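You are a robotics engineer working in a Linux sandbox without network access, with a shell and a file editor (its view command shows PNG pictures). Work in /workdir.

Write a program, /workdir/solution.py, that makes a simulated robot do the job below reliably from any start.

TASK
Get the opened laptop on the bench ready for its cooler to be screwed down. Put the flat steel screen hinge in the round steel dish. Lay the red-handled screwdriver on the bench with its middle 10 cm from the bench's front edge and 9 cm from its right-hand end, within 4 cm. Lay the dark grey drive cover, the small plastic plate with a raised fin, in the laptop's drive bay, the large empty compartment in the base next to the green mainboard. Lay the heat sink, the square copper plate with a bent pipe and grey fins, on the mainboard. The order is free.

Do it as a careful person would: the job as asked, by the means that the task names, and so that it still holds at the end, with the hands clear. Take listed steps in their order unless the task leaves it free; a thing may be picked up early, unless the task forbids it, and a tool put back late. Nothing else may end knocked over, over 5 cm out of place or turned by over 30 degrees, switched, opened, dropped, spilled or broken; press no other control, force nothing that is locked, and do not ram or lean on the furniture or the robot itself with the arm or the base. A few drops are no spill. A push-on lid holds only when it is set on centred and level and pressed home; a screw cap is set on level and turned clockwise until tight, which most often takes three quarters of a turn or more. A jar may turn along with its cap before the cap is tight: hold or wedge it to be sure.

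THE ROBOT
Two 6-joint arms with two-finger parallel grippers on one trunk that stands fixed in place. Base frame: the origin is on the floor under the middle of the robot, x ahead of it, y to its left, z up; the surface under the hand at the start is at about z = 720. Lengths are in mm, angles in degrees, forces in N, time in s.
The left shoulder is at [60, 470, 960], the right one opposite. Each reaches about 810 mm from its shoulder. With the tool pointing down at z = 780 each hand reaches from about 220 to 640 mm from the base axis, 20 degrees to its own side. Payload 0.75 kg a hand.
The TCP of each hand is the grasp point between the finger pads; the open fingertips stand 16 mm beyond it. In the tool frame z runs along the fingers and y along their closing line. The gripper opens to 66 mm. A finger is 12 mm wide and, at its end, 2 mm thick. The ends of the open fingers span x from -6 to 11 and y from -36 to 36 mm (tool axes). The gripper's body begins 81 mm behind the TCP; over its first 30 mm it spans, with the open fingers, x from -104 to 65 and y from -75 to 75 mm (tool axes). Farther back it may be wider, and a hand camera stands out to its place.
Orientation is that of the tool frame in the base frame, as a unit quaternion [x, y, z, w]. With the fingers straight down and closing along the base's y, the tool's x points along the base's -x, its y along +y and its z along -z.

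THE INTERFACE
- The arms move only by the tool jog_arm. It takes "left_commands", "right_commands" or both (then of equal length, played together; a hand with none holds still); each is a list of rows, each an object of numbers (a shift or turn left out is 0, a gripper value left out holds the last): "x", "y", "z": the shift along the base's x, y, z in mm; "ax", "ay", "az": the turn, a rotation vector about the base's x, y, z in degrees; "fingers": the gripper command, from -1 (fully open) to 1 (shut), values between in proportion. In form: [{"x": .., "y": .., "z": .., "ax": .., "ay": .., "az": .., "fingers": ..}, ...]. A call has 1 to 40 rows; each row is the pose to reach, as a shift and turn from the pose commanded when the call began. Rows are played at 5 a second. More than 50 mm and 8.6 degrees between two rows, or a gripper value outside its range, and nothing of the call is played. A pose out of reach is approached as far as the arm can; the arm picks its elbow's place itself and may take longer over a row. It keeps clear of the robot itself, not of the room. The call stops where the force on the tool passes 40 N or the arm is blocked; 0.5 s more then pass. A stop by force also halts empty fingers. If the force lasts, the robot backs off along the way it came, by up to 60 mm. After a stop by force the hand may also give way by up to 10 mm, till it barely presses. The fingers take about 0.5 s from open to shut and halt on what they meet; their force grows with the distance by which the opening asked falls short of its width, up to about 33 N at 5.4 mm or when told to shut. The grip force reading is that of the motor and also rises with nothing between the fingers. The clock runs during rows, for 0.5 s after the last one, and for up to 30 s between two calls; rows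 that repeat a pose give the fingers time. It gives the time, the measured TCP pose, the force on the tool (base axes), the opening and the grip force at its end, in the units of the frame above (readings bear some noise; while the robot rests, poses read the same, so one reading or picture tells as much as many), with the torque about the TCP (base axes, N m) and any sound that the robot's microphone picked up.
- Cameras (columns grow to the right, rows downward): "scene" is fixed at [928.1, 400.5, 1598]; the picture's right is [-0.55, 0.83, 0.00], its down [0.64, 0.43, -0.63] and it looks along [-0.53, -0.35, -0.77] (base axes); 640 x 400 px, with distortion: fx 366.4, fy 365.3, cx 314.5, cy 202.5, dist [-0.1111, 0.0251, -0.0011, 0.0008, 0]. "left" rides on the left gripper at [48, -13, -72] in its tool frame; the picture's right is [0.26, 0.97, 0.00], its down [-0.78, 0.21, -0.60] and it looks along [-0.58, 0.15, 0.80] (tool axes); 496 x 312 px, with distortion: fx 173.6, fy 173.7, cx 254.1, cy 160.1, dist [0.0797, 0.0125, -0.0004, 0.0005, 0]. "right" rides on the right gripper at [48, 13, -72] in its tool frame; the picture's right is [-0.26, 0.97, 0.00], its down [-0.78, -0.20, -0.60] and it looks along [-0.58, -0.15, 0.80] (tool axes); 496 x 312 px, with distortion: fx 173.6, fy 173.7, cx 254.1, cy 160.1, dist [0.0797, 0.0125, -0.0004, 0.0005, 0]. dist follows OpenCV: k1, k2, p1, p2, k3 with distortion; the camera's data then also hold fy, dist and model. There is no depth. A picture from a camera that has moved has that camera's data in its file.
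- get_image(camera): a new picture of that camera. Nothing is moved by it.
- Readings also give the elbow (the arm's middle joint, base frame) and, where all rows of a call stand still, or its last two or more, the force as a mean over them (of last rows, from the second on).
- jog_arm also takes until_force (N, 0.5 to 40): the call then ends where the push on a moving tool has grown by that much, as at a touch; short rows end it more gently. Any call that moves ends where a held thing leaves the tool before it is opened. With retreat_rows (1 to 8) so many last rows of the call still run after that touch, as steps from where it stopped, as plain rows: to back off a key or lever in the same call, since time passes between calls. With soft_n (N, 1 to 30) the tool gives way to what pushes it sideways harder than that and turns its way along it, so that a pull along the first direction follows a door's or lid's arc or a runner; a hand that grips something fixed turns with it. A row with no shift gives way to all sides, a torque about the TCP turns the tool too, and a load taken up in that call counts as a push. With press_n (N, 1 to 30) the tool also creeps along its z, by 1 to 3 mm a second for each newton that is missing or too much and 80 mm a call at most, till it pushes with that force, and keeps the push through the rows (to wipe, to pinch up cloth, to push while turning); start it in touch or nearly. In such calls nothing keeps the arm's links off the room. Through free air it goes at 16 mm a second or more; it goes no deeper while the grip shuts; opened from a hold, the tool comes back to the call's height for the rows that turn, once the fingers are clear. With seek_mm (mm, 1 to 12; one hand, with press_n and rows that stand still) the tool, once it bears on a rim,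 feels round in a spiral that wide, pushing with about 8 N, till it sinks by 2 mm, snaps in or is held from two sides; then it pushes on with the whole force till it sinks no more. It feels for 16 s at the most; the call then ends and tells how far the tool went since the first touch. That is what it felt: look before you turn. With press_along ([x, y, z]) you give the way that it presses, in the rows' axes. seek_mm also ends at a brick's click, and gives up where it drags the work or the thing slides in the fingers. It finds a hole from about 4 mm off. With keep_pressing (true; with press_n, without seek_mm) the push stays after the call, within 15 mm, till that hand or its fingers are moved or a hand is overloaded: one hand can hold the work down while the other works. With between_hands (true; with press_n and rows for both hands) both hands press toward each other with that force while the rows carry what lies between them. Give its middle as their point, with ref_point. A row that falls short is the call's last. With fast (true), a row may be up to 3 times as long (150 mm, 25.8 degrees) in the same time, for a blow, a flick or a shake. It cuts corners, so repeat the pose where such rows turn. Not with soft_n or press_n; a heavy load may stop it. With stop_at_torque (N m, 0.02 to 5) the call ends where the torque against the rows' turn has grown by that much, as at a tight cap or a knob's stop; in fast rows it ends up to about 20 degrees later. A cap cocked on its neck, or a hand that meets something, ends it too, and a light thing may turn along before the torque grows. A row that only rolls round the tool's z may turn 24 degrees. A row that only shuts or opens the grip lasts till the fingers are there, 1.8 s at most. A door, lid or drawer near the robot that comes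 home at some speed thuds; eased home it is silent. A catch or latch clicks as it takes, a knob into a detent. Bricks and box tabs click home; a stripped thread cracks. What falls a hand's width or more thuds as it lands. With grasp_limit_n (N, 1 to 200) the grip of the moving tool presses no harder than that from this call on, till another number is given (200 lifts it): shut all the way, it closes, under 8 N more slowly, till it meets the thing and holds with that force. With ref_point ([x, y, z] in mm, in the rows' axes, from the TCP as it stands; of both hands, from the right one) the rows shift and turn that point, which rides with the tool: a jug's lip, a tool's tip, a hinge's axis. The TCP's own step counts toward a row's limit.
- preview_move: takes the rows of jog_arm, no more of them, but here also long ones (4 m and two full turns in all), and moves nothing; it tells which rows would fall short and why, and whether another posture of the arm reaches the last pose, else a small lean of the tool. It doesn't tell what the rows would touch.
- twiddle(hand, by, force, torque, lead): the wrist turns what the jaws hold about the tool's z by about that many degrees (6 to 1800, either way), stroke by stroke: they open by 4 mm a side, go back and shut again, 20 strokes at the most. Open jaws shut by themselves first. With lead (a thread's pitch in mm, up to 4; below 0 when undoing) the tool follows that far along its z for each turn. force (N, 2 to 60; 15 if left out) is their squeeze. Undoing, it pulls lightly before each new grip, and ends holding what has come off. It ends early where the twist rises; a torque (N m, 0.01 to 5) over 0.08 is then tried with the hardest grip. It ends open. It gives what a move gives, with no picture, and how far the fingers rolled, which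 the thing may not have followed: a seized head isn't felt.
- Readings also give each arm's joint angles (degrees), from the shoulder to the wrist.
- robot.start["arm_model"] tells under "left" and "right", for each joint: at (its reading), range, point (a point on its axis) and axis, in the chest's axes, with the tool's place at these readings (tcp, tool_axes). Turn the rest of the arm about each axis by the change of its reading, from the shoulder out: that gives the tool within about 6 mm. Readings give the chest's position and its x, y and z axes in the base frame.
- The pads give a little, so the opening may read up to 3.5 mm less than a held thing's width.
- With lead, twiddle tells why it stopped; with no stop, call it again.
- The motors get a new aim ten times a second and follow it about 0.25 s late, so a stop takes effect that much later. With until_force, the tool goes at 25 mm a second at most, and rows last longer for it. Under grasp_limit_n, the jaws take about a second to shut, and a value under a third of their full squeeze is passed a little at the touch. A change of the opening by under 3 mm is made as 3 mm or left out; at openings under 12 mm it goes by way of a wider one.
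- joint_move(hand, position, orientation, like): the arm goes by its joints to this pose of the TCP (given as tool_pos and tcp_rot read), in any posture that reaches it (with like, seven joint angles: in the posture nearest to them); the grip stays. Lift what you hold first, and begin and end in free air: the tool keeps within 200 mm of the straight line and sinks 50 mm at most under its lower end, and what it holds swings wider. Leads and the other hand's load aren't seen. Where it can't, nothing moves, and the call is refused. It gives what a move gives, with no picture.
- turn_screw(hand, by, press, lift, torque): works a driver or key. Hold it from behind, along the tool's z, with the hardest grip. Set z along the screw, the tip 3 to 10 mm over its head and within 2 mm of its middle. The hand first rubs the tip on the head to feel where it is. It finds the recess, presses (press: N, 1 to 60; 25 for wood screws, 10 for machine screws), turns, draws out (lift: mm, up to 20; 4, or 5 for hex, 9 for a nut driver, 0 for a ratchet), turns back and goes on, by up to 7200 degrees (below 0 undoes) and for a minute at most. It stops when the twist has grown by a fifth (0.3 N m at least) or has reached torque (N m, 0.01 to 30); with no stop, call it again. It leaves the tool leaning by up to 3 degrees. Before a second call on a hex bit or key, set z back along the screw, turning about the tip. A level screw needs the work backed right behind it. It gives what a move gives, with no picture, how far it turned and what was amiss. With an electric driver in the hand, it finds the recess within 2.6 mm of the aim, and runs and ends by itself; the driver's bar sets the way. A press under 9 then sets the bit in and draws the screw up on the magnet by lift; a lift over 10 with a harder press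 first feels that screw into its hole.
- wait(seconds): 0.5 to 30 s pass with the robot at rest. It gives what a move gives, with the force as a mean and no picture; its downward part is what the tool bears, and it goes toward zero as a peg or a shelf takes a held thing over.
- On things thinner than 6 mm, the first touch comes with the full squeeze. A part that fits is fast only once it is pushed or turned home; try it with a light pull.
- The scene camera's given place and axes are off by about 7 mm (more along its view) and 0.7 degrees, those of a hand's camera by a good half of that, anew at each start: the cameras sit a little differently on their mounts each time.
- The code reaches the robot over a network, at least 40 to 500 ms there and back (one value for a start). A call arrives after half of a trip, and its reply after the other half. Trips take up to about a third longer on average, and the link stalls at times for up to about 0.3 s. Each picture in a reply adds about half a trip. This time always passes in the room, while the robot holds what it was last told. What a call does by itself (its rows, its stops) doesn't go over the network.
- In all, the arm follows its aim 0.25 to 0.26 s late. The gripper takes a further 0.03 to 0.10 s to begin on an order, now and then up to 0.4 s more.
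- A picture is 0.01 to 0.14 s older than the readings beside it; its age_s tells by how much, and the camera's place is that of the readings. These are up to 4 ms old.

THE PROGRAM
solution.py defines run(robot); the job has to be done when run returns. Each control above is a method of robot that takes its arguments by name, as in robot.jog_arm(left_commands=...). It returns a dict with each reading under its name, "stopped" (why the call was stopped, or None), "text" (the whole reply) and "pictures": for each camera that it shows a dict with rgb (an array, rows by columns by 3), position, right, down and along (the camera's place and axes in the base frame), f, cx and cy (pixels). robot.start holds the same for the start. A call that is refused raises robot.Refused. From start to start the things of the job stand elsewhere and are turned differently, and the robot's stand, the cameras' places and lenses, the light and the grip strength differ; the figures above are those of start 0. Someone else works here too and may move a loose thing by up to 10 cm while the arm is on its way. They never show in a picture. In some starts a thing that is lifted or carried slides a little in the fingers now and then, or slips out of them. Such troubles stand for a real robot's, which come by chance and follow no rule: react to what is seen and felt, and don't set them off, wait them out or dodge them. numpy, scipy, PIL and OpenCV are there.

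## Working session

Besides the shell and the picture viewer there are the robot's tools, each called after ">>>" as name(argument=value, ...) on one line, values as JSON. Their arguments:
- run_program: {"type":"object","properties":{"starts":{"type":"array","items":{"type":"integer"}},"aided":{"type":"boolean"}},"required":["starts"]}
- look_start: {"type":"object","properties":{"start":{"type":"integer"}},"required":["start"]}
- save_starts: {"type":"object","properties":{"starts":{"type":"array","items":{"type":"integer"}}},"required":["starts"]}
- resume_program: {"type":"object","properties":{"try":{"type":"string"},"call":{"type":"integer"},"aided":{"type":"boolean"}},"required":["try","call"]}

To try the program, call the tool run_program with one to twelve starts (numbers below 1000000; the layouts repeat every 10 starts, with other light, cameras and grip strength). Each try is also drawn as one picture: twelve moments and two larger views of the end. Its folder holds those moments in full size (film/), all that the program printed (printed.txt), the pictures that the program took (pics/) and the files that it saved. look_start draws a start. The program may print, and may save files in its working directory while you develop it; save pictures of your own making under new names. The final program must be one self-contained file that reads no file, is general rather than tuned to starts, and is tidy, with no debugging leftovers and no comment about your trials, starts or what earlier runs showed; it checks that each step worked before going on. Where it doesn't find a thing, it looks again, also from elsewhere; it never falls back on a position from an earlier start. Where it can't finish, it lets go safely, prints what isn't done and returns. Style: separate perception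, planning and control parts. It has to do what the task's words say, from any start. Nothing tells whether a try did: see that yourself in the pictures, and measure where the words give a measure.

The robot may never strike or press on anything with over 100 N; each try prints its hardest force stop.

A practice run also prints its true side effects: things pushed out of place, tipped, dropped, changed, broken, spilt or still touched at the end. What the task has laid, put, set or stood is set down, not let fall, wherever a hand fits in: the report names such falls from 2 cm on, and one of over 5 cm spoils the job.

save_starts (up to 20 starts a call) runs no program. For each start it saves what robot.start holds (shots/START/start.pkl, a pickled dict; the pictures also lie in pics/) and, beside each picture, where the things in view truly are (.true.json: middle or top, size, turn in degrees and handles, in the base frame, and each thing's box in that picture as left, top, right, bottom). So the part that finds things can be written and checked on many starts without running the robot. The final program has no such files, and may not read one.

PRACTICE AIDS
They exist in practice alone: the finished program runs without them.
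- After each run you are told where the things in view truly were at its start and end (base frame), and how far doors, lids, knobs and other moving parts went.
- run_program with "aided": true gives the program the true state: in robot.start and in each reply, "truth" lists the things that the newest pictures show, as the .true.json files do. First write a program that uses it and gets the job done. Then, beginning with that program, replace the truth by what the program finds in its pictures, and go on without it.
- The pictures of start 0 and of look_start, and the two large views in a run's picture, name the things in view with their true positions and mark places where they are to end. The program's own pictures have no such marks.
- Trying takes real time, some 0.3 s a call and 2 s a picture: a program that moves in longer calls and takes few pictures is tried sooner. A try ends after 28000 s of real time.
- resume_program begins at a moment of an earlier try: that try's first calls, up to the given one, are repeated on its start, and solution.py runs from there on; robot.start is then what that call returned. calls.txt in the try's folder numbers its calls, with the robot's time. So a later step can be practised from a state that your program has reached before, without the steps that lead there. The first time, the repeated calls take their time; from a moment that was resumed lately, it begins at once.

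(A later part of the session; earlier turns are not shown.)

```bash
cd /workdir/src; cat 70_job* 51_tasks*
```

```text
# ======================================================================================
# The job
# ======================================================================================

class Job:
    """Looks, moves one thing, and looks again, until each thing is seen at its place."""

    ATTEMPTS, ROUNDS = 6, 4
    # Views: the point in the laptop's frame, the camera's distance, the tool's yaw and its lean.
    BOARD_VIEWS = (((-30, -60), 250, 0, 0), ((-20, -50), 200, -50, 0), ((-30, -80), 180, 50, 20),
                   ((-10, -20), 220, 20, -10), ((-50, -90), 160, -20, 10), ((0, -40), 190, -85, 10),
                   ((-40, -70), 200, 85, 10), ((-10, -60), 170, 0, 35), ((-30, -60), 230, -35, 20))
    CORNER_VIEWS = (((-150, -450), 260, -50, -10), ((-130, -470), 230, 50, -10),
                    ((-170, -400), 280, 0, -10), ((-40, -520), 330, 20, -10),
                    ((-170, -380), 260, -90, -10), ((0, -420), 250, 90, -10))
    # The yaws and leans from which a thing is examined, and the points of a search for a lost one.
    DIRECTIONS = ((0, -10), (-60, 20), (60, 20))
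    SWEEP = ((-75, -110), (-20, 90), (-70, -290), (110, -290), (-70, -430), (110, -430),
             (-70, 290), (110, 290), (-70, 440), (110, 440), (-70, 590), (110, 590))

    def __init__(self, robot):
        self.link = Link(robot)
        start = robot.start
        chains = {hand: Chain(start["arm_model"][hand], start["chest position"]) for hand in HANDS}
        self.eyes = Eyes(self.link, chains)
        self.room = self.eyes.room
        self.arms = {hand: Arm(self.link, hand, self.eyes.calibration) for hand in HANDS}
        self.planners = {hand: Planner(hand, chains[hand], self.room, self.eyes.field_of_view(hand))
                         for hand in HANDS}
        self.tasks = [ScrewdriverToCorner(self.room, DishAside(self.room)), DishAtHome(self.room),
                      HingeIntoDish(self.room, DishOffHinge(self.room)), SinkOntoBoard(self.room),
                      CoverIntoBay(self.room)]
        self.undone = list(self.tasks)
        self.parked, self.moves = set(), 0

    # ---- getting about

    def park(self, *hands):
        for hand in hands:
            if hand not in self.parked:
                self.drive(hand, self.arms[hand].rest)
                self.parked.add(hand)

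    def drive(self, hand, joints, plan=None):
        """Takes a hand to a posture: open, or with the thing that it holds by the plan."""
        arm = self.arms[hand]
        opening = arm.opening if plan else FULL_OPENING
        path = self.planners[hand].route(arm.joints, joints, opening, plan)
        arm.follow(path, None if plan else opening)

    def go(self, hand, joints, plan=None):
        """The same, with the other hand out of its way."""
        self.park(HANDS[hand == HANDS[0]])
        self.parked.discard(hand)
        self.drive(hand, joints, plan)

    def go_to(self, hand, tool, plan=None):
        self.go(hand, self.arms[hand].chain.posture(tool)[0][0], plan)

    def look(self, hand, points, distance, **options):
        points = np.atleast_2d(points)
        self.go(hand, self.planners[hand].view(self.arms[hand].joints, points, distance, **options))
        return self.eyes.hand_picture(hand)

    def hand_for(self, point):
        """The hand on that side; over the laptop, the one that is already at work."""
        at_work = [hand for hand in HANDS if hand not in self.parked]
        side = transform(inverse(self.room.laptop), point)[1]
        if len(at_work) == 1 and abs(side) < 170:
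            return at_work[0]
        return "left" if side > 0 else "right"

    # ---- getting to know the room

    def survey(self):
        """Finds the laptop, calibrates both arms on it, and finds the bench and the things."""
        self.find_laptop()
        self.park(*HANDS)
        # What an arm hides at the start shows once it is parked, and the other way round.
        shots = [self.link.start["pictures"]["scene"], self.eyes.take("scene")]
        self.eyes.align_scene(shots)
        views, sides = {}, []
        for hand, side in zip(HANDS, transform(self.room.laptop, BESIDE_LAPTOP)):
            views[hand] = self.calibrate(hand)
            sides += [views[hand][-1], self.look(hand, side, 340, yaw=0, lean=0)]
        self.find_bench(views["right"])
        self.find_things([self.eyes.scene_picture(shot) for shot in shots], sides)

    def find_things(self, scenes, sides):
        """Notes where the things beside the laptop seem to lie, and where the dish first stood."""
        overviews = scenes + [self.eyes.place_picture(picture) for picture in sides]
        for thing in (DISH, SINK, COVER, SCREWDRIVER):
            for place in self.eyes.guesses(thing, overviews)[:1]:
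                self.room.places[thing] = place
        seen = self.room.dish_home = self.locate(DISH)
        for first in self.eyes.guesses(DISH, scenes, 1.15)[:1]:
            if 25 < apart(first, seen) < 130:
                self.room.dish_home = first

    def find_laptop(self):
        """Looks with each camera, and once more with the arms drawn back."""
        for _ in range(2):
            if any(self.eyes.find_laptop(camera) for camera in ("scene", *HANDS)):
                return
            for arm in self.arms.values():
                arm.follow(arm.chain.line(arm.joints, arm.rest, 35))
        raise Trouble("the laptop is not found")

    def find_bench(self, earlier):
        pictures = []
        for point, distance, yaw, lean in self.CORNER_VIEWS:
            middle = transform(self.room.laptop, (*point, 0))
            pictures.append(self.look("right", middle, distance, yaw=yaw, lean=lean))
            if len(pictures) >= 3 and self.eyes.find_bench(pictures, earlier):
                return
        raise Trouble("the bench's corner is not found")

    def calibrate(self, hand):
        """Shows a hand's camera the mainboard from many sides, at last from over its own side."""
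        self.park(hand)
        pictures, good = [self.eyes.hand_picture(hand)], 0
        for point, distance, yaw, lean in self.BOARD_VIEWS:
            middle = transform(self.room.laptop, (*point, BOARD_Z))
            pictures.append(self.look(hand, middle, distance, yaw=yaw, lean=lean))
            good += self.eyes.calibrate(pictures)
            self.planners[hand].field_of_view = self.eyes.field_of_view(hand)
            if good == 6:
                break
        if good < 3:
            raise Trouble(f"the {hand} hand's camera does not make out the mainboard")
        aside = transform(self.room.laptop, (-70, 200 if hand == "left" else -310, 0))
        pictures.append(self.look(hand, aside, 290, yaw=0, lean=0))
        self.eyes.calibrate(pictures)
        return pictures

    def check_laptop(self):
        """Looks whether the laptop is still where it was."""
        middle = transform(self.room.laptop, (*self.BOARD_VIEWS[0][0], BOARD_Z))
        self.eyes.follow_laptop(self.look(self.hand_for(middle), middle, 250, yaw=0, lean=0))

    def views_of(self, thing, place, scale, directions):
        """Pictures of a thing's place from those of these yaws and leans that a hand gets to."""
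        hand, points, pictures = self.hand_for(place[:3, 3]), transform(place, thing.corners), []
        for yaw, lean in directions:
            with suppress(Trouble):
                pictures.append(self.look(hand, points, scale * thing.viewing, yaw=yaw, lean=lean))
        return pictures

    def look_for(self, thing, place, scale, lean):
        """Looks once for a thing that lies flat near a place."""
        for picture in self.views_of(thing, place, scale, [(None, lean)]):
            if self.room.is_on_laptop(place):
                self.eyes.follow_laptop(picture)
            return self.eyes.find(thing, picture, place[:3, 3])
        return None

    def examine(self, thing, place):
        """Looks from several sides, widely and then closely, for a thing that may lie askew."""
        for scale, reach, strictness in ((1.4, 130, 0.8), (1.0, 45, 0.95)):
            pictures = self.views_of(thing, place, scale, self.DIRECTIONS)
            if not pictures:
                return None
            seen = self.eyes.askew_sighting(thing, pictures, place[:3, 3], reach, scale)
            if seen is None or not seen.counts(strictness):
                return None
            place = self.room.laid(thing, seen.place)
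        differences = transform(place, thing.corners) - transform(seen.place, thing.corners)
        self.room.places[thing] = place if norm(differences).max() < 6 else seen.place
        return self.room.places[thing]

    def findings(self, thing, is_in_doubt):
        """Looks for a thing in one way after another, the likeliest first."""
        sweep = [self.room.laid(thing, self.room.laptop @ pose((x, y, 0))) for x, y in self.SWEEP]
        last = self.room.places.get(thing, sweep[0])
        if is_in_doubt:
            yield self.examine(thing, last)
        yield self.look_for(thing, last, 1.0, 10)
        yield self.look_for(thing, last, 1.1, -10)
        if not is_in_doubt and thing is not DISH:
            yield self.examine(thing, last)
        self.room.places.pop(thing, None)
        self.park(*HANDS)
        for place in self.eyes.guesses(thing, [self.eyes.scene_picture()])[:2]:
            yield self.look_for(thing, place, 1.0, 10)
        for place in sorted(sweep, key=lambda place: apart(place, last)):
            yield self.look_for(thing, place, 1.2, 0)

    def locate(self, thing, is_in_doubt=False):
        for place in self.findings(thing, is_in_doubt):
            if place is not None:
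                return place
        raise Trouble(f"the {thing.name} is not found")

    # ---- moving a thing

    def plan(self, task, place):
        goals = task.goals()
        plans = [planner.grasp(task.thing, place, goals, self.arms[hand].joints, task.failed_plans)
                 for hand, planner in self.planners.items()] if goals else []
        plans = [plan for plan in plans if plan.cost < Planner.BARRED]
        if not plans:
            raise Trouble(f"no hand can move the {task.thing.name}")
        return min(plans, key=lambda plan: plan.cost + 5 * (plan.hand in self.parked))

    def approach(self, task, place):
        """Brings a hand over the thing, and follows it if it has been moved meanwhile."""
        has_stayed = False
        for _ in range(3):
            plan = self.plan(task, place)
            self.go_to(plan.hand, raised(place @ plan.reach, HOVER))
            seen = self.eyes.find(task.thing, self.eyes.hand_picture(plan.hand), place[:3, 3])
            if seen is not None and is_near(seen, place):
                return plan, seen
            if seen is None and has_stayed:
                return plan, place
            earlier, place = place, self.locate(task.thing)
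            has_stayed = is_near(place, earlier)
        raise Trouble(f"the {task.thing.name} does not stay where it was seen")

    def take(self, plan, place, is_wary):
        """Shuts the fingers on the thing; if wary, only after a last look from close by."""
        arm, thing, tool = self.arms[plan.hand], plan.thing, place @ plan.reach
        # The lower finger of a rolled hand rises as it shuts, so the hand follows it down.
        dip = (plan.opening - plan.grip.width) / 2 * abs(tool[2, 1])
        arm.move(raised(tool, dip + 14), opening=plan.opening)
        if is_wary and self.eyes.is_gone(thing, self.eyes.hand_picture(plan.hand), 6):
            raise Trouble(f"the {thing.name} has been moved")
        arm.lower(raised(tool, dip))
        if arm.miss(tool)[2] > dip + 10:
            raise Trouble(f"the fingers do not get round the {thing.name}")
        if dip > 1.5:
            arm.move(raised(arm.tool, -dip), opening=plan.grip.width + 4)
        arm.set_fingers(0)
        if arm.is_empty or not plan.fits(arm.opening):
            raise Trouble(f"the fingers missed the {thing.name}")
        plan.hold = plan.hold @ inverse(tool) @ arm.tool

    def held(self, plan):
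        """The pose of the thing between the fingers."""
        return self.arms[plan.hand].tool @ inverse(plan.hold)

    def check_hold(self, plan):
        if self.arms[plan.hand].is_empty:
            raise Trouble(f"the {plan.thing.name} has slipped")

    def carry(self, plan, goal):
        """Takes the held thing to over its goal."""
        self.go_to(plan.hand, raised(goal @ plan.hold, HOVER), plan)
        self.check_hold(plan)

    def lay(self, plan, goal):
        arm, tool = self.arms[plan.hand], goal @ plan.hold
        arm.move(raised(tool, 22))
        arm.lower(tool)
        self.check_hold(plan)

    def deliver(self, plan):
        """Lifts the held thing and lays it at its goal, unless the dish there has been moved."""
        arm = self.arms[plan.hand]
        arm.move(raised(arm.tool, HOVER))
        self.check_hold(plan)
        if self.eyes.has_tipped(plan.thing, self.eyes.hand_picture(plan.hand), arm.tool, plan.hold):
            raise Trouble(f"the {plan.thing.name} has tipped between the fingers")
        self.carry(plan, plan.goal)
        if plan.thing in (HINGE, SCREWDRIVER):
            picture = self.eyes.hand_picture(plan.hand).without(plan.thing.bodies(self.held(plan)))
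            if self.eyes.is_gone(DISH, picture, 10):
                raise Trouble("the dish has been moved")
        self.lay(plan, plan.goal)

    def drag(self, plan):
        arm, tool = self.arms[plan.hand], plan.goal @ plan.hold
        for _ in range(3):
            arm.move(tool, 8)
            if norm(arm.miss(tool)[:2]) < 2:
                break

    def put_back(self, plan, place):
        """Sets a thing that hangs in the air down where it came from, or else right below."""
        try:
            self.carry(plan, place)
        except Trouble:
            self.check_hold(plan)
            place = self.room.laid(plan.thing, self.held(plan))
        self.lay(plan, place)

    def let_go(self, plan, place):
        arm = self.arms[plan.hand]
        self.room.set_down(plan.thing, place)
        arm.set_fingers(max(plan.grip.loose, arm.opening + 8))
        arm.move(raised(arm.tool, HOVER))

    def break_off(self, task, plan, start):
        """Ends a move that went wrong, and notes where to look for the thing."""
        arm, place = self.arms[plan.hand], self.held(plan)
        if not arm.is_empty:
            task.failed_plans.append(plan)
            if place[2, 3] > self.room.laid(plan.thing, place)[2, 3] + 18:
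                with suppress(Trouble):
                    self.put_back(plan, start)
                place = self.held(plan)
        if arm.is_empty and plan.thing is not DISH:
            # A thing that slips lands a little way back along the hand's path.
            back = start[:3, 3] - place[:3, 3]
            task.has_fallen, place = True, shifted(place, back * min(1, 45 / (norm(back) + 1)))
        self.let_go(plan, place)

    def move_thing(self, task, place):
        plan, place = self.approach(task, place)
        self.moves += 1
        try:
            self.take(plan, place, is_wary=not task.failed_plans)
        except Trouble:
            task.failed_plans.append(plan)
            self.let_go(plan, place)
            raise
        try:
            (self.drag if plan.thing is DISH else self.deliver)(plan)
        except Trouble:
            self.break_off(task, plan, place)
            raise
        task.has_fallen = False
        self.let_go(plan, self.held(plan))

    # ---- the tasks

    def do(self, task):
        """Works at a task till its thing is seen at its place, laid and not fallen there."""
        for attempts_left in reversed(range(self.ATTEMPTS + 1)):
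            try:
                place = self.locate(task.thing, task.is_in_doubt)
                task.is_in_doubt = False
                if task.is_done(place) and not (task.has_fallen and attempts_left):
                    return True
                is_prepared = task.preparation is None or self.do(task.preparation)
                if not is_prepared and DISH not in self.room.places:
                    return False
                if 0 < attempts_left < self.ATTEMPTS:
                    self.check_laptop()
                if attempts_left:
                    self.move_thing(task, place)
            except Trouble as trouble:
                print(f"{task.thing.name}: {trouble}")
                if task.thing not in self.room.places:
                    return False
                task.is_in_doubt = task.thing is not DISH
        return False

    def work(self):
        """Goes through the tasks until a whole round has moved nothing."""
        if self.room.dish_home is None:
            self.survey()
        for _ in range(self.ROUNDS):
            moves = self.moves
            self.undone = [task for task in self.tasks if not self.do(task)]
            if self.moves == moves:
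                break
        self.park(*HANDS)

    def run(self):
        for _ in range(3):
            try:
                self.work()
                break
            except Trouble as trouble:
                print(trouble)
        undone = "; ".join(task.wording for task in self.undone)
        print(f"Not done: {undone}." if undone else "All four things are at their places.")


def run(robot):
    Job(robot).run()
# ======================================================================================
# Planning: where the things are to go
# ======================================================================================

class Task:
    """One thing to move: goals() lists poses with their costs, is_done() judges a place.

    Another task may have to prepare the goal. After a mishap the thing's pose is in doubt.
    """

    thing, wording = None, ""

    def __init__(self, room, preparation=None):
        self.room, self.preparation, self.failed_plans = room, preparation, []
        self.is_in_doubt = self.has_fallen = False


class HingeIntoDish(Task):
    thing, wording = HINGE, "the hinge is not in the dish"

    def goals(self):
        floor = raised(self.room.places[DISH], DISH_FLOOR)
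        return [(place, 0) for place in floor @ yaw_turns(30)]

    def is_done(self, place):
        return DISH in self.room.places and apart(place, self.room.places[DISH]) < 45


class CoverIntoBay(Task):
    thing, wording = COVER, "the drive cover is not in the drive bay"

    def goals(self):
        # Off the middle, so that the finger outside the fin has room.
        return [(self.room.laptop @ flat_pose(*BAY.frame[:2, 3], yaw, BAY_Z) @ pose((4, 6, 0)), 0)
                for yaw in (90, -90)]

    def is_done(self, place):
        plate = transform(place, COVER.parts[0].corners)
        return BAY.on(self.room.laptop).beside(plate).max() < 2


class SinkOntoBoard(Task):
    thing, wording = SINK, "the heat sink is not on the mainboard"

    def goals(self):
        # The plate goes over the socket and the fins onto the bare strip of board beside it.
        from_plate = pose(-SINK.parts[0].corners.mean(0) * (1, 1, 0))
        return [(self.room.laptop @ flat_pose(-18, -112, yaw, BOARD_Z) @ from_plate, abs(yaw - 48))
                for yaw in (43, 48, 53)]

    def is_done(self, place):
        plate, fins = (transform(inverse(self.room.laptop) @ place, part.corners.mean(0))
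                       for part in SINK.parts[:2])
        board = BOARD_OUTLINE.astype(np.float32)
        return all(cv2.pointPolygonTest(board, (x, y), True) > 5 for x, y, _ in (plate, fins))


def screwdriver_spot(room):
    return room.bench @ pose((100, 90, 0))


def shifts_within(*radii):
    return at_height(np.vstack([(0, 0), *(circle(radius, 16) for radius in radii)]), 0)


SCREWDRIVER_AXIS = at_height([(x, 0) for x in range(-72, 73, 12)], 9)
DISH_BERTH = 76.0  # from the dish's middle to the axis of a screwdriver that lies under its rim


class ScrewdriverToCorner(Task):
    """Its goals leave room for the dish where it is, and where it will have to end."""

    thing, wording = SCREWDRIVER, "the screwdriver is not at its place"

    def goals(self):
        spot, home = screwdriver_spot(self.room), self.room.dish_home[:3, 3]
        away = home - spot[:3, 3]
        last_dish = home + np.clip(DISH_BERTH - norm(away), 0, 32) * away / max(norm(away), 1e-6)
        turns = yaw_turns(15)
        places = (spot @ pose(shifts_within(8, 14, 18, 22, 26))[:, None] @ turns).reshape(-1, 4, 4)
        axes = transform(places, SCREWDRIVER_AXIS)
        clearance = self.room.distances(axes, SCREWDRIVER).min((0, 2)) - 9
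        inside_edges = self.room.inside_edges(axes).min(1)
        wants = 12 - clearance, 15 - inside_edges, DISH_BERTH - norm(axes - last_dish).min(1)
        costs = (apart(places, spot) / 7) ** 2 + 2 * np.maximum(wants, 0).sum(0)
        costs[clearance < 0] = np.inf
        best_shifts = np.argsort(costs.reshape(-1, len(turns)), axis=0)[:2]
        chosen = (best_shifts * len(turns) + np.arange(len(turns))).T.ravel()
        return [(places[index], costs[index]) for index in chosen if np.isfinite(costs[index])]

    def is_done(self, place):
        return apart(place, screwdriver_spot(self.room)) < 31 and place[2, 3] < BENCH_Z + 5


class DishAside(Task):
    """The dish makes way for the hand that lays the screwdriver."""

    thing = DISH

    def goals(self):
        shifts = shifts_within(20, 35, 50, 65, 80, 95)
        places = shifted(self.room.dish_home, shifts)
        costs = norm(shifts) + 4 * (102 - apart(places, screwdriver_spot(self.room))).clip(0)
        costs += 0.9 * (125 - self.room.distances(places[:, :3, 3], DISH).min(0)).clip(0)
        return [(places[np.argmin(costs)], 0)]

    def is_done(self, place):
        return apart(place, screwdriver_spot(self.room)) > 86


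class DishOffHinge(Task):
    """The dish makes way for the hand that takes a hinge which lies close beside it."""

    thing = DISH

    def goals(self):
        start, shifts = self.room.places[DISH], shifts_within(20, 40, 60, 80, 100, 120)
        ways = np.linspace(start, shifted(start, shifts), 7)
        middles, gaps = ways[..., :3, 3], apart(ways, self.room.places[HINGE])
        margins = np.array([gaps, self.room.distances(middles, DISH, HINGE).min(0),
                            self.room.inside_edges(middles)]).clip(max=DISH_BERTH)
        crowding = (margins[:, 0] - margins.min(1)).sum(0)
        costs = norm(shifts) + 4 * (160 - gaps[-1]).clip(0) + 30 * crowding
        return [(ways[-1, np.argmin(costs)], 0)]

    def is_done(self, place):
        is_on_bench = self.room.heights(self.room.places[HINGE][:3, 3]) == 0
        return not is_on_bench or apart(place, self.goals()[0][0]) < 25


class DishAtHome(Task):
    """The dish ends as near to where it first stood as the screwdriver allows."""

    thing, wording = DISH, "the dish is not back at its place"

    def goals(self):
        shifts = shifts_within(8, 16, 24, 30, 34, 38)
        places, costs = shifted(self.room.dish_home, shifts), norm(shifts)
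        if SCREWDRIVER in self.room.places:
            axis = transform(self.room.places[SCREWDRIVER], SCREWDRIVER_AXIS)
            costs += 3 * (DISH_BERTH - norm(places[:, None, :3, 3] - axis).min(1)).clip(0)
        return [(places[np.argmin(costs)], 0)]

    def is_done(self, place):
        return apart(place, self.room.dish_home) < 43
```

```bash
cd /workdir/src; cat 50_plan* 35_eyes* 22_room*
```

```text
# ======================================================================================
# Planning: poses and ways of one arm
# ======================================================================================

class Trouble(Exception):
    """A step that did not work out; the job looks again and tries anew."""


@dataclass
class Plan:
    """A way to move a thing to a goal.

    Reach and hold are the tool's poses in the thing's frame, before and after the fingers shut.
    """
    thing: Thing
    hand: str
    grip: Grip
    opening: float
    reach: np.ndarray
    hold: np.ndarray
    goal: np.ndarray
    cost: float

    def fits(self, opening):
        """Whether shut fingers can hold the thing; the hinge may have tipped up between them."""
        return self.thing is HINGE if opening < 1.5 else abs(opening - self.grip.width) < 6.5


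@cache
def ways_to_take(thing):
    """Grips, openings, reaches, holds and costs for the ways in which a hand can take a thing.

    The shutting fingers turn the thing till it lies flat on their pads, so a twist of the tool
    is lost, and so is a roll unless the thing is round.
    """
    index, flip, lean, roll, twist = combinations(
        range(len(thing.grips)), (0, 180), (-38, -26, -16, -8, 0, 8, 16, 26, 38),
        (-24, -14, -5, 0, 5, 14, 24), (0,) if thing.is_round else (-30, 0, 30))
    grips = [thing.grips[number] for number in index]
    tips, yaw, width, _, is_round, finesse, costs = map(np.array, zip(*map(astuple, grips)))
    tips = tips + np.outer(width / 2 * np.sin(np.radians(np.abs(roll))), (0, 0, 1))
    openings = np.minimum(width + 2 * FINGER_GAP + np.abs(twist) / 3, FULL_OPENING)
    reaches = tool_down(tips, yaw + flip + twist, lean, roll) @ pose(-FINGERTIP)
    holds = tool_down(tips, yaw + flip, lean, roll * is_round) @ pose(-FINGERTIP)
    skew = (roll / np.where(is_round, 8, 3.5)) ** 2 + (roll / 13) ** 4 + (twist / 7) ** 2
    return grips, openings, reaches, holds, costs + (lean / 9) ** 2 + finesse * skew


class Planner:
    """Chooses poses and ways that one arm reaches with ease and that keep clear of the room."""

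    EASY_LOW = np.array([-150, -95, 40, -70, 20, -163])
    EASY_HIGH = np.array([150, 60, 150, 70, 116, 163])
    SIGHT_LINE = np.array([-0.22, 0, 1]) / np.hypot(0.22, 1)
    BARRED = 1000.0
    # Detours: how much higher, how far past the laptop's middle at most, how far out from its lid.
    DETOURS = ((0, np.inf, 0), (25, np.inf, 0), (0, 0, 0), (25, -50, 0), (0, np.inf, 300),
               (25, 100, 320), (90, np.inf, 0), (90, -50, 0), (220, 0, 0))

    def __init__(self, hand, chain, room, field_of_view):
        self.hand, self.chain, self.room, self.field_of_view = hand, chain, room, field_of_view

    def clearances(self, tools, opening, thing=None, hollow=False):
        """For each pose, how far the hand stays from the fixed blocks and from the low things."""
        spread = np.multiply.outer(opening, (0, 0.5, 0))[..., None, :]
        middles = transform(tools, HAND_BALLS[:, :3] + HAND_BALLS[:, 4:] * spread)
        return (self.room.distances(middles, thing, hollow=hollow) - HAND_BALLS[:, 3]).min(-1)

    def postures(self, tools, clearances, wanted):
        """Joint angles for these poses, and a cost for strain and for want of clearance."""
        joints, misses = self.chain.posture(tools)
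        strain = np.maximum(self.EASY_LOW - joints, joints - self.EASY_HIGH).max(1).clip(0)
        barred = (misses > 1) | (strain > 8) | (clearances[0] < 0) | (clearances[1] < -20)
        tightness = (1 - clearances / [[wanted], [0.7 * wanted]]).clip(0)
        costs = 2 * strain + 25 * (tightness ** 2).sum(0) + 8 * (-clearances[1]).clip(0)
        return joints, costs + self.BARRED * barred

    def hidden(self, tools, points):
        """The share of these points that the hand's camera would not see."""
        return 1 - self.field_of_view.sample(transform(inverse(tools), points))[1].mean(-1)

    def view(self, start, points, distance, yaw=None, lean=10):
        """A posture from which the camera sees these points from about this far."""
        yaws, leans, rolls = combinations(
            np.arange(-165, 181, 15), (-20, -10, 0, 10, 20, 35), (-25, -12, 0, 12, 25))
        tools = tool_down((0, 0, 0), yaws, leans, rolls)
        middle = (points.min(0) + points.max(0)) / 2
        eye = self.field_of_view.frame[:3, 3]
        tools[:, :3, 3] = middle - tools[:, :3, :3] @ (eye + distance * self.SIGHT_LINE)
        joints, costs = self.postures(tools, self.clearances(tools, FULL_OPENING), 50)
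        sight = np.linspace(middle, transform(tools, [eye])[:, 0], 12, axis=1)
        screened = self.room.distances(sight)[0].min(1) < 5
        costs += 40 * (self.hidden(tools, points) + screened) + 0.3 * np.hypot(leans - lean, rolls)
        if yaw is None:
            costs += 0.05 * np.abs(joints - start).max(1)
        else:
            costs += 0.3 * np.abs(wrap(yaws - yaw))
        if costs.min() >= self.BARRED:
            raise Trouble(f"the {self.hand} hand has no place to look from")
        return joints[np.argmin(costs)]

    def at_place(self, thing, place, holds, openings):
        """Postures and their costs for a hand with its fingers round a thing that lies here."""
        tools = place @ holds
        clearances = self.clearances(tools, openings, thing, hollow=True)
        joints, costs = self.postures(tools, clearances, 25)
        spread = np.multiply.outer(openings, [(0, -0.5, 0), (0, 0.5, 0)])
        tips = transform(tools, FINGERTIP + spread)
        sunk = (BENCH_Z + self.room.heights(tips, thing) - tips[..., 2]).max(1)
        return joints, costs + 3 * (sunk - 2).clip(0)

    def grasp(self, thing, place, goals, start, failed):
        """The easiest plan to move a thing to one of the goals, unlike the plans that failed."""
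        grips, openings, reaches, holds, own_costs = ways_to_take(thing)
        loose = np.array([grip.loose for grip in grips])
        taking, costs = self.at_place(thing, place, reaches, openings)
        above = raised(place @ reaches, HOVER)
        costs += own_costs + 3 * (8 - self.clearances(above, FULL_OPENING, thing)[0]).clip(0)
        costs += 8 * self.hidden(above, transform(place, thing.corners))
        costs += 0.01 * np.abs(taking - start).max(1)
        for plan in failed:
            changes = inverse(plan.reach) @ reaches
            costs += 15 * (1 - norm(turn_of(changes)) / 40 - norm(changes[:, :3, 3]) / 40).clip(0)
        usable = np.argsort(costs)[:80]
        plans = []
        for goal, goal_cost in goals:
            laying, total = self.at_place(thing, goal, holds[usable], loose[usable])
            total += costs[usable] + goal_cost + 0.02 * np.abs(laying - taking[usable]).max(1)
            best = usable[np.argmin(total)]
            plans.append(Plan(thing, self.hand, grips[best], openings[best], reaches[best],
                              holds[best], goal, total.min()))
        return min(plans, key=lambda plan: plan.cost)

    def clearance_on_way(self, tools, opening, plan):
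        """The least clearance of the hand, and of what it holds by the plan, at these poses."""
        if plan is None:
            return self.clearances(tools, opening).min()
        load = transform(tools @ inverse(plan.hold), plan.thing.block.corners)
        return min(self.clearances(tools, opening, plan.thing).min(),
                   self.room.distances(load, plan.thing).min())

    def route(self, start, end, opening, plan=None):
        """The joint path to a posture: straight if that is clear, else higher or drawn back."""
        ends = self.chain.forward([start, end])
        wanted = min(20, self.clearance_on_way(ends, opening, plan) - 2)
        low, high = self.chain.limits.T
        best = (0, None)
        for stations in self.detours(start, end, ends):
            path = np.vstack([self.chain.line(*leg, 35) for leg in zip(stations, stations[1:])])
            fine = np.linspace(np.vstack([start, path[:-1]]), path, 4)[1:].reshape(-1, 6)
            if (fine < low + 2).any() or (fine > high - 2).any():
                continue
            clearance = self.clearance_on_way(self.chain.forward(fine), opening, plan)
            if clearance >= wanted:
                return path
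            best = max(best, (clearance, path), key=lambda pair: pair[0])
        if best[1] is None:
            raise Trouble(f"the {self.hand} hand has no clear way")
        return best[1]

    def detours(self, start, end, ends):
        """Lists of postures from the start to the end: straight, and then by each detour."""
        yield [start, end]
        front, middle = self.room.laptop[:2, 3]
        x, y, z = ends[:, :3, 3].T
        for rise, limit, side in self.DETOURS:
            aside = np.maximum(np.abs(y - middle), side * (x > front))
            stations = ends.copy()
            stations[:, 0, 3] = np.minimum(x, front + limit)
            stations[:, 1, 3] = middle + np.sign(y - middle) * aside
            stations[:, 2, 3] = np.maximum(z, min(z.max(), z.min() + 120) + rise)
            joints, misses = self.chain.solve(stations, np.array([start, end]))
            if misses.max() < 1:
                moved = norm(stations[:, :3, 3] - ends[:, :3, 3]) > 3
                yield [start, *joints[moved], end]


# ======================================================================================
# Perception: what the job asks of the cameras
# ======================================================================================

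WORKSPACE = flat_pose(450, 50, 0)  # the middle of what both hands reach
BESIDE_LAPTOP = ((50, 330, 0), (50, -330, 0))


class Eyes:
    """Takes pictures with their cameras' places put right, and finds things in them."""

    def __init__(self, link, chains):
        self.link, self.board = link, BoardFinder()
        shots = link.start["pictures"]
        self.given_mounts = {hand: inverse(link.tool(hand)) @ camera_frame(shots[hand])
                             for hand in HANDS}
        self.calibration = Calibration(chains, self.given_mounts, None)
        self.room = Room(None)
        self.scene_laptop = None

    def take(self, camera):
        return self.link.call("get_image", camera=camera)["pictures"][camera]

    def laptop_in(self, shots):
        """The laptop's rough pose by the shot that shows its board best, or None."""
        matches = [self.board.outline_match(Picture(shot), WORKSPACE, 300, np.arange(-24, 25, 2))
                   for shot in shots]
        place, share = max(matches, key=lambda match: match[1])
        return place if share > 0.45 else None

    def find_laptop(self, camera):
        """Finds the laptop roughly with a camera; tells whether it did."""
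        self.room.laptop = self.calibration.laptop = self.laptop_in([self.take(camera)])
        return self.room.laptop is not None

    def align_scene(self, shots):
        """Notes where the scene camera sees the laptop."""
        seen = self.laptop_in(shots)
        self.scene_laptop = self.room.laptop if seen is None else seen

    def scene_picture(self, shot=None):
        """A picture of the scene camera, whose place is put right by where it saw the laptop."""
        picture = Picture(shot or self.take("scene"))
        picture.frame = self.calibration.laptop @ inverse(self.scene_laptop) @ picture.frame
        picture.hide(LAPTOP_LID.on(self.room.laptop).corners, 0)
        return picture

    def hand_picture(self, hand):
        data = self.take(hand)
        tool = camera_frame(data) @ inverse(self.given_mounts[hand])
        joints = self.calibration.chains[hand].solve(tool, self.link.joints(hand))[0][0]
        return self.place_picture(Picture(data, hand, joints))

    def place_picture(self, picture):
        """Gives a hand's picture its calibrated place and masks the fingers."""
        picture.frame = self.calibration.camera(picture.hand, picture.joints)
        picture.clear[:] = 1
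        self.hide_fingers(picture, self.calibration.tool(picture.hand, picture.joints),
                          self.link.opening(picture.hand))
        picture.hide(LAPTOP_LID.on(self.room.laptop).corners, 0)
        return picture

    @staticmethod
    def hide_fingers(picture, tool, opening):
        for part in both_fingers(FINGER, opening) + both_fingers(KNUCKLE, opening):
            picture.hide(transform(tool, part))

    def field_of_view(self, hand):
        """A picture in the tool's frame that tells what the camera sees past open fingers."""
        picture = Picture(self.link.start["pictures"][hand])
        picture.frame = self.calibration.mount(hand)
        self.hide_fingers(picture, np.eye(4), FULL_OPENING)
        return picture

    def calibrate(self, pictures):
        """Learns from the newest of a hand's views of the mainboard; tells whether it showed."""
        picture = pictures[-1]
        if len(pictures) in (2, 4, 7):
            self.calibration.see_fingers(picture.hand, pictures)
        landmarks = self.board.measure(self.place_picture(picture), self.calibration.laptop)
        if landmarks is not None:
            self.calibration.add_view(picture, *landmarks)
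            self.room.laptop = self.calibration.laptop
        return landmarks is not None

    def follow_laptop(self, picture):
        """Brings the laptop's place up to date where the mainboard shows."""
        first = self.room.laptop
        landmarks = self.board.measure(picture, first)
        if landmarks is not None:
            def misses(change):
                points = transform(first @ flat_pose(*change, 0), landmarks[0])
                return (picture.project(points) - landmarks[1]).ravel()

            self.room.laptop = first @ flat_pose(*least_squares(misses, np.zeros(3)).x, 0)

    def find_bench(self, near, others):
        """Finds the bench's front right corner; tells whether both edges were clear.

        All pictures give the front edge's direction, those near the corner its place.
        """
        laptop = self.calibration.laptop
        for picture in near + others:
            self.place_picture(picture)
        # The front edge runs somewhere between the robot and the laptop.
        low, high = ROBOT_SLAB.size[0] / 2 - laptop[0, 3], -LAPTOP_BASE.size[0] / 2
        front, front_score = find_edge(near + others, laptop @ pose(((low + high) / 2, -200, 0)),
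                                       (high - low) / 2, 400, np.arange(-6, 6.1, 0.5))
        end, end_score = find_edge(near, front @ flat_pose(180, -300, 90, 0), 300, 170)
        corner = find_edge(near, end @ flat_pose(110, 180, -90, 0), 10, 110)[0]
        if min(front_score, end_score) < 0.38:
            return False
        self.room.bench = corner @ pose((0, -110, 0))
        return True

    def surface_view(self, thing, picture, height):
        """The picture as it counts for a thing at this height: on the bench, only the bench."""
        if height > 0:
            return picture
        others = [body for other, place in self.room.places.items() if other is not thing
                  and (thing, other) != (DISH, HINGE) for body in other.bodies(place)]
        return picture.without([LAPTOP_BASE.on(self.room.laptop).corners, *others])

    def candidates(self, thing, picture, centre, reach):
        """Sightings of a thing that lies flat on any surface within reach of a point."""
        def is_possible(points):
            is_sharp = picture.sharpness(points) * thing.grain > 0.75
            return is_sharp & self.room.may_lie(thing, points)

        grid = plane_grid(pose(centre), reach, reach, 5)
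        grid = grid[is_possible(grid)]
        heights, found = self.room.heights(grid, thing), []
        for height in np.unique(heights):
            low, high = grid[heights == height, :2].min(0), grid[heights == height, :2].max(0)
            middle = flat_pose(*(low + high) / 2, 0, BENCH_Z + height)
            area = plane_grid(middle, *(high - low) / 2 + 5, thing.grain)
            allowed = is_possible(area) & (self.room.heights(area, thing) == height)
            view = self.surface_view(thing, picture, height)
            found += [refine_flat(look, view, place) for look in thing.looks
                      for place in search_flat(look, view, area, allowed)]
        return [self.without_luck(seen) for seen in found]

    def without_luck(self, seen):
        luck = seen.look.luck if self.room.is_on_laptop(seen.place) else 0
        return replace(seen, quality=seen.quality - luck)

    def recheck(self, thing, picture):
        """The sighting of a thing at its noted place."""
        place = self.room.places[thing]
        if not self.room.is_askew(thing):
            picture = self.surface_view(thing, picture, self.room.heights(place[:3, 3], thing))
        return best_of(refine_flat(look, picture, place) for look in thing.looks)

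    def find(self, thing, picture, centre, reach=130):
        """Notes and returns a thing's place near a point, or None; the noted one is favoured."""
        noted = [self.recheck(thing, picture)] if thing in self.room.places else []
        found = [replace(seen, quality=seen.quality + 0.05) for seen in noted if seen.counts(0.85)]
        if not any(seen.counts(1.3) or self.room.is_askew(thing) for seen in found):
            found += filter(Sighting.counts, self.candidates(thing, picture, centre, reach))
        if not found:
            return None
        self.room.places[thing] = best_of(found).place
        return self.room.places[thing]

    def askew_sighting(self, thing, pictures, centre, reach, coarseness):
        """The best sighting in all these pictures of a thing near a point, which may lie tilted."""
        grain = coarseness * thing.grain
        area = plane_grid(flat_pose(*centre[:2], 0, BENCH_Z + 15), reach, reach, grain)
        found = [refine_tilted(look, pictures, place, 0.8) for look in thing.looks
                 for place in search_tilted(replace(look, grain=grain), pictures, area)]
        return best_of(self.without_luck(refine_tilted(seen.look, pictures, seen.place, 0.5))
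                       for seen in ranked(map(self.without_luck, found))[:3])

    def is_gone(self, thing, picture, slack):
        """Tells whether a picture shows that a thing is this far or more off its noted place."""
        seen = self.recheck(thing, picture)
        is_there = seen.quality > 0.5 and apart(seen.place, self.room.places[thing]) < slack
        return seen.share > 0.15 and not is_there

    @staticmethod
    def has_tipped(thing, picture, tool, hold):
        """Tells whether a held thing's outline fits better when turned between the pads."""
        turns = pose(turn=np.outer((0, -60, -45, -30, 30, 45, 60), (0, 1, 0)))
        level, *tipped = (refine_tilted(thing, [picture], place, 0.6)
                          for place in tool @ turns @ inverse(hold))
        return best_of(tipped).score > level.score + 0.08

    def guesses(self, thing, pictures, strictness=0.88):
        """Places beside the laptop where pictures from afar may show the thing, the best first."""
        base = LAPTOP_BASE.on(self.room.laptop).corners
        sides = transform(self.room.laptop, BESIDE_LAPTOP)
        found = [seen for picture in pictures for side in sides
                 for seen in self.candidates(thing, picture.without([base]), side, 200)]
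        return [seen.place for seen in ranked(found) if seen.counts(strictness)]


class Room:
    """Where the laptop, the bench and the loose things are, as far as that is known."""

    def __init__(self, laptop):
        self.laptop, self.bench, self.dish_home, self.places = laptop, None, None, {}

    def heights(self, points, thing=None):
        """How high over the bench a thing lies whose middle is over these points."""
        heights = np.where(BAY.on(self.laptop).beside(points) < 0, BAY_Z,
                           BOARD_Z * (LAPTOP_BASE.on(self.laptop).beside(points) < 0))
        if thing is DISH or DISH not in self.places:
            return heights
        return np.where(DISH.block.on(self.places[DISH]).beside(points) < -12, DISH_FLOOR, heights)

    def laid(self, thing, place):
        """The thing's pose, lying flat on what is under this one."""
        return levelled(place, BENCH_Z + self.heights(place[:3, 3], thing))

    def is_on_laptop(self, place):
        return LAPTOP_BASE.on(self.laptop).beside(place[:3, 3]) < 0

    def is_askew(self, thing):
        return tilt_of(self.places[thing]) > 0.01

    def set_down(self, thing, place):
        """Notes where a thing has been let go; a hinge in the dish has gone along with it."""
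        place = self.laid(thing, place)
        hinge = self.places.get(HINGE)
        if thing is DISH and hinge is not None and self.heights(hinge[:3, 3]) == DISH_FLOOR:
            self.places[HINGE] = place @ inverse(self.places[DISH]) @ hinge
        self.places[thing] = place

    def inside_edges(self, points):
        """How far points are from the nearer one of the bench's front and right edges."""
        return transform(inverse(self.bench), points)[..., :2].min(-1)

    def may_lie(self, thing, points):
        """Tells over which points a thing's middle can be."""
        possible = np.ones(points.shape[:-1], bool)
        if self.bench is not None:
            possible = self.inside_edges(points) > 0
        if thing is DISH:
            possible &= LAPTOP_BASE.on(self.laptop).beside(points) > 50
        return possible

    def fixed_blocks(self):
        """What the hands must never touch."""
        fixtures = [] if self.bench is None else [block.on(self.bench) for block in BENCH_FIXTURES]
        return [ROBOT_SLAB, LAPTOP_LID.on(self.laptop), START_BUTTON.on(self.laptop), *fixtures]

    def distances(self, points, *without, hollow=False):
        """How far points are from the fixed blocks, and from the low things but for those named.

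        If hollow, only the walls of the dish, the laptop's base and its bay count.
        """
        low = [thing.block.on(place).distance(points, hollow and thing is DISH)
               for thing, place in self.places.items() if thing not in without]
        low += [block.on(self.laptop).distance(points, hollow) for block in (LAPTOP_BASE, BAY)]
        fixed = [block.distance(points) for block in self.fixed_blocks()]
        return np.array([np.min(fixed, 0), np.min(low, 0)])
```

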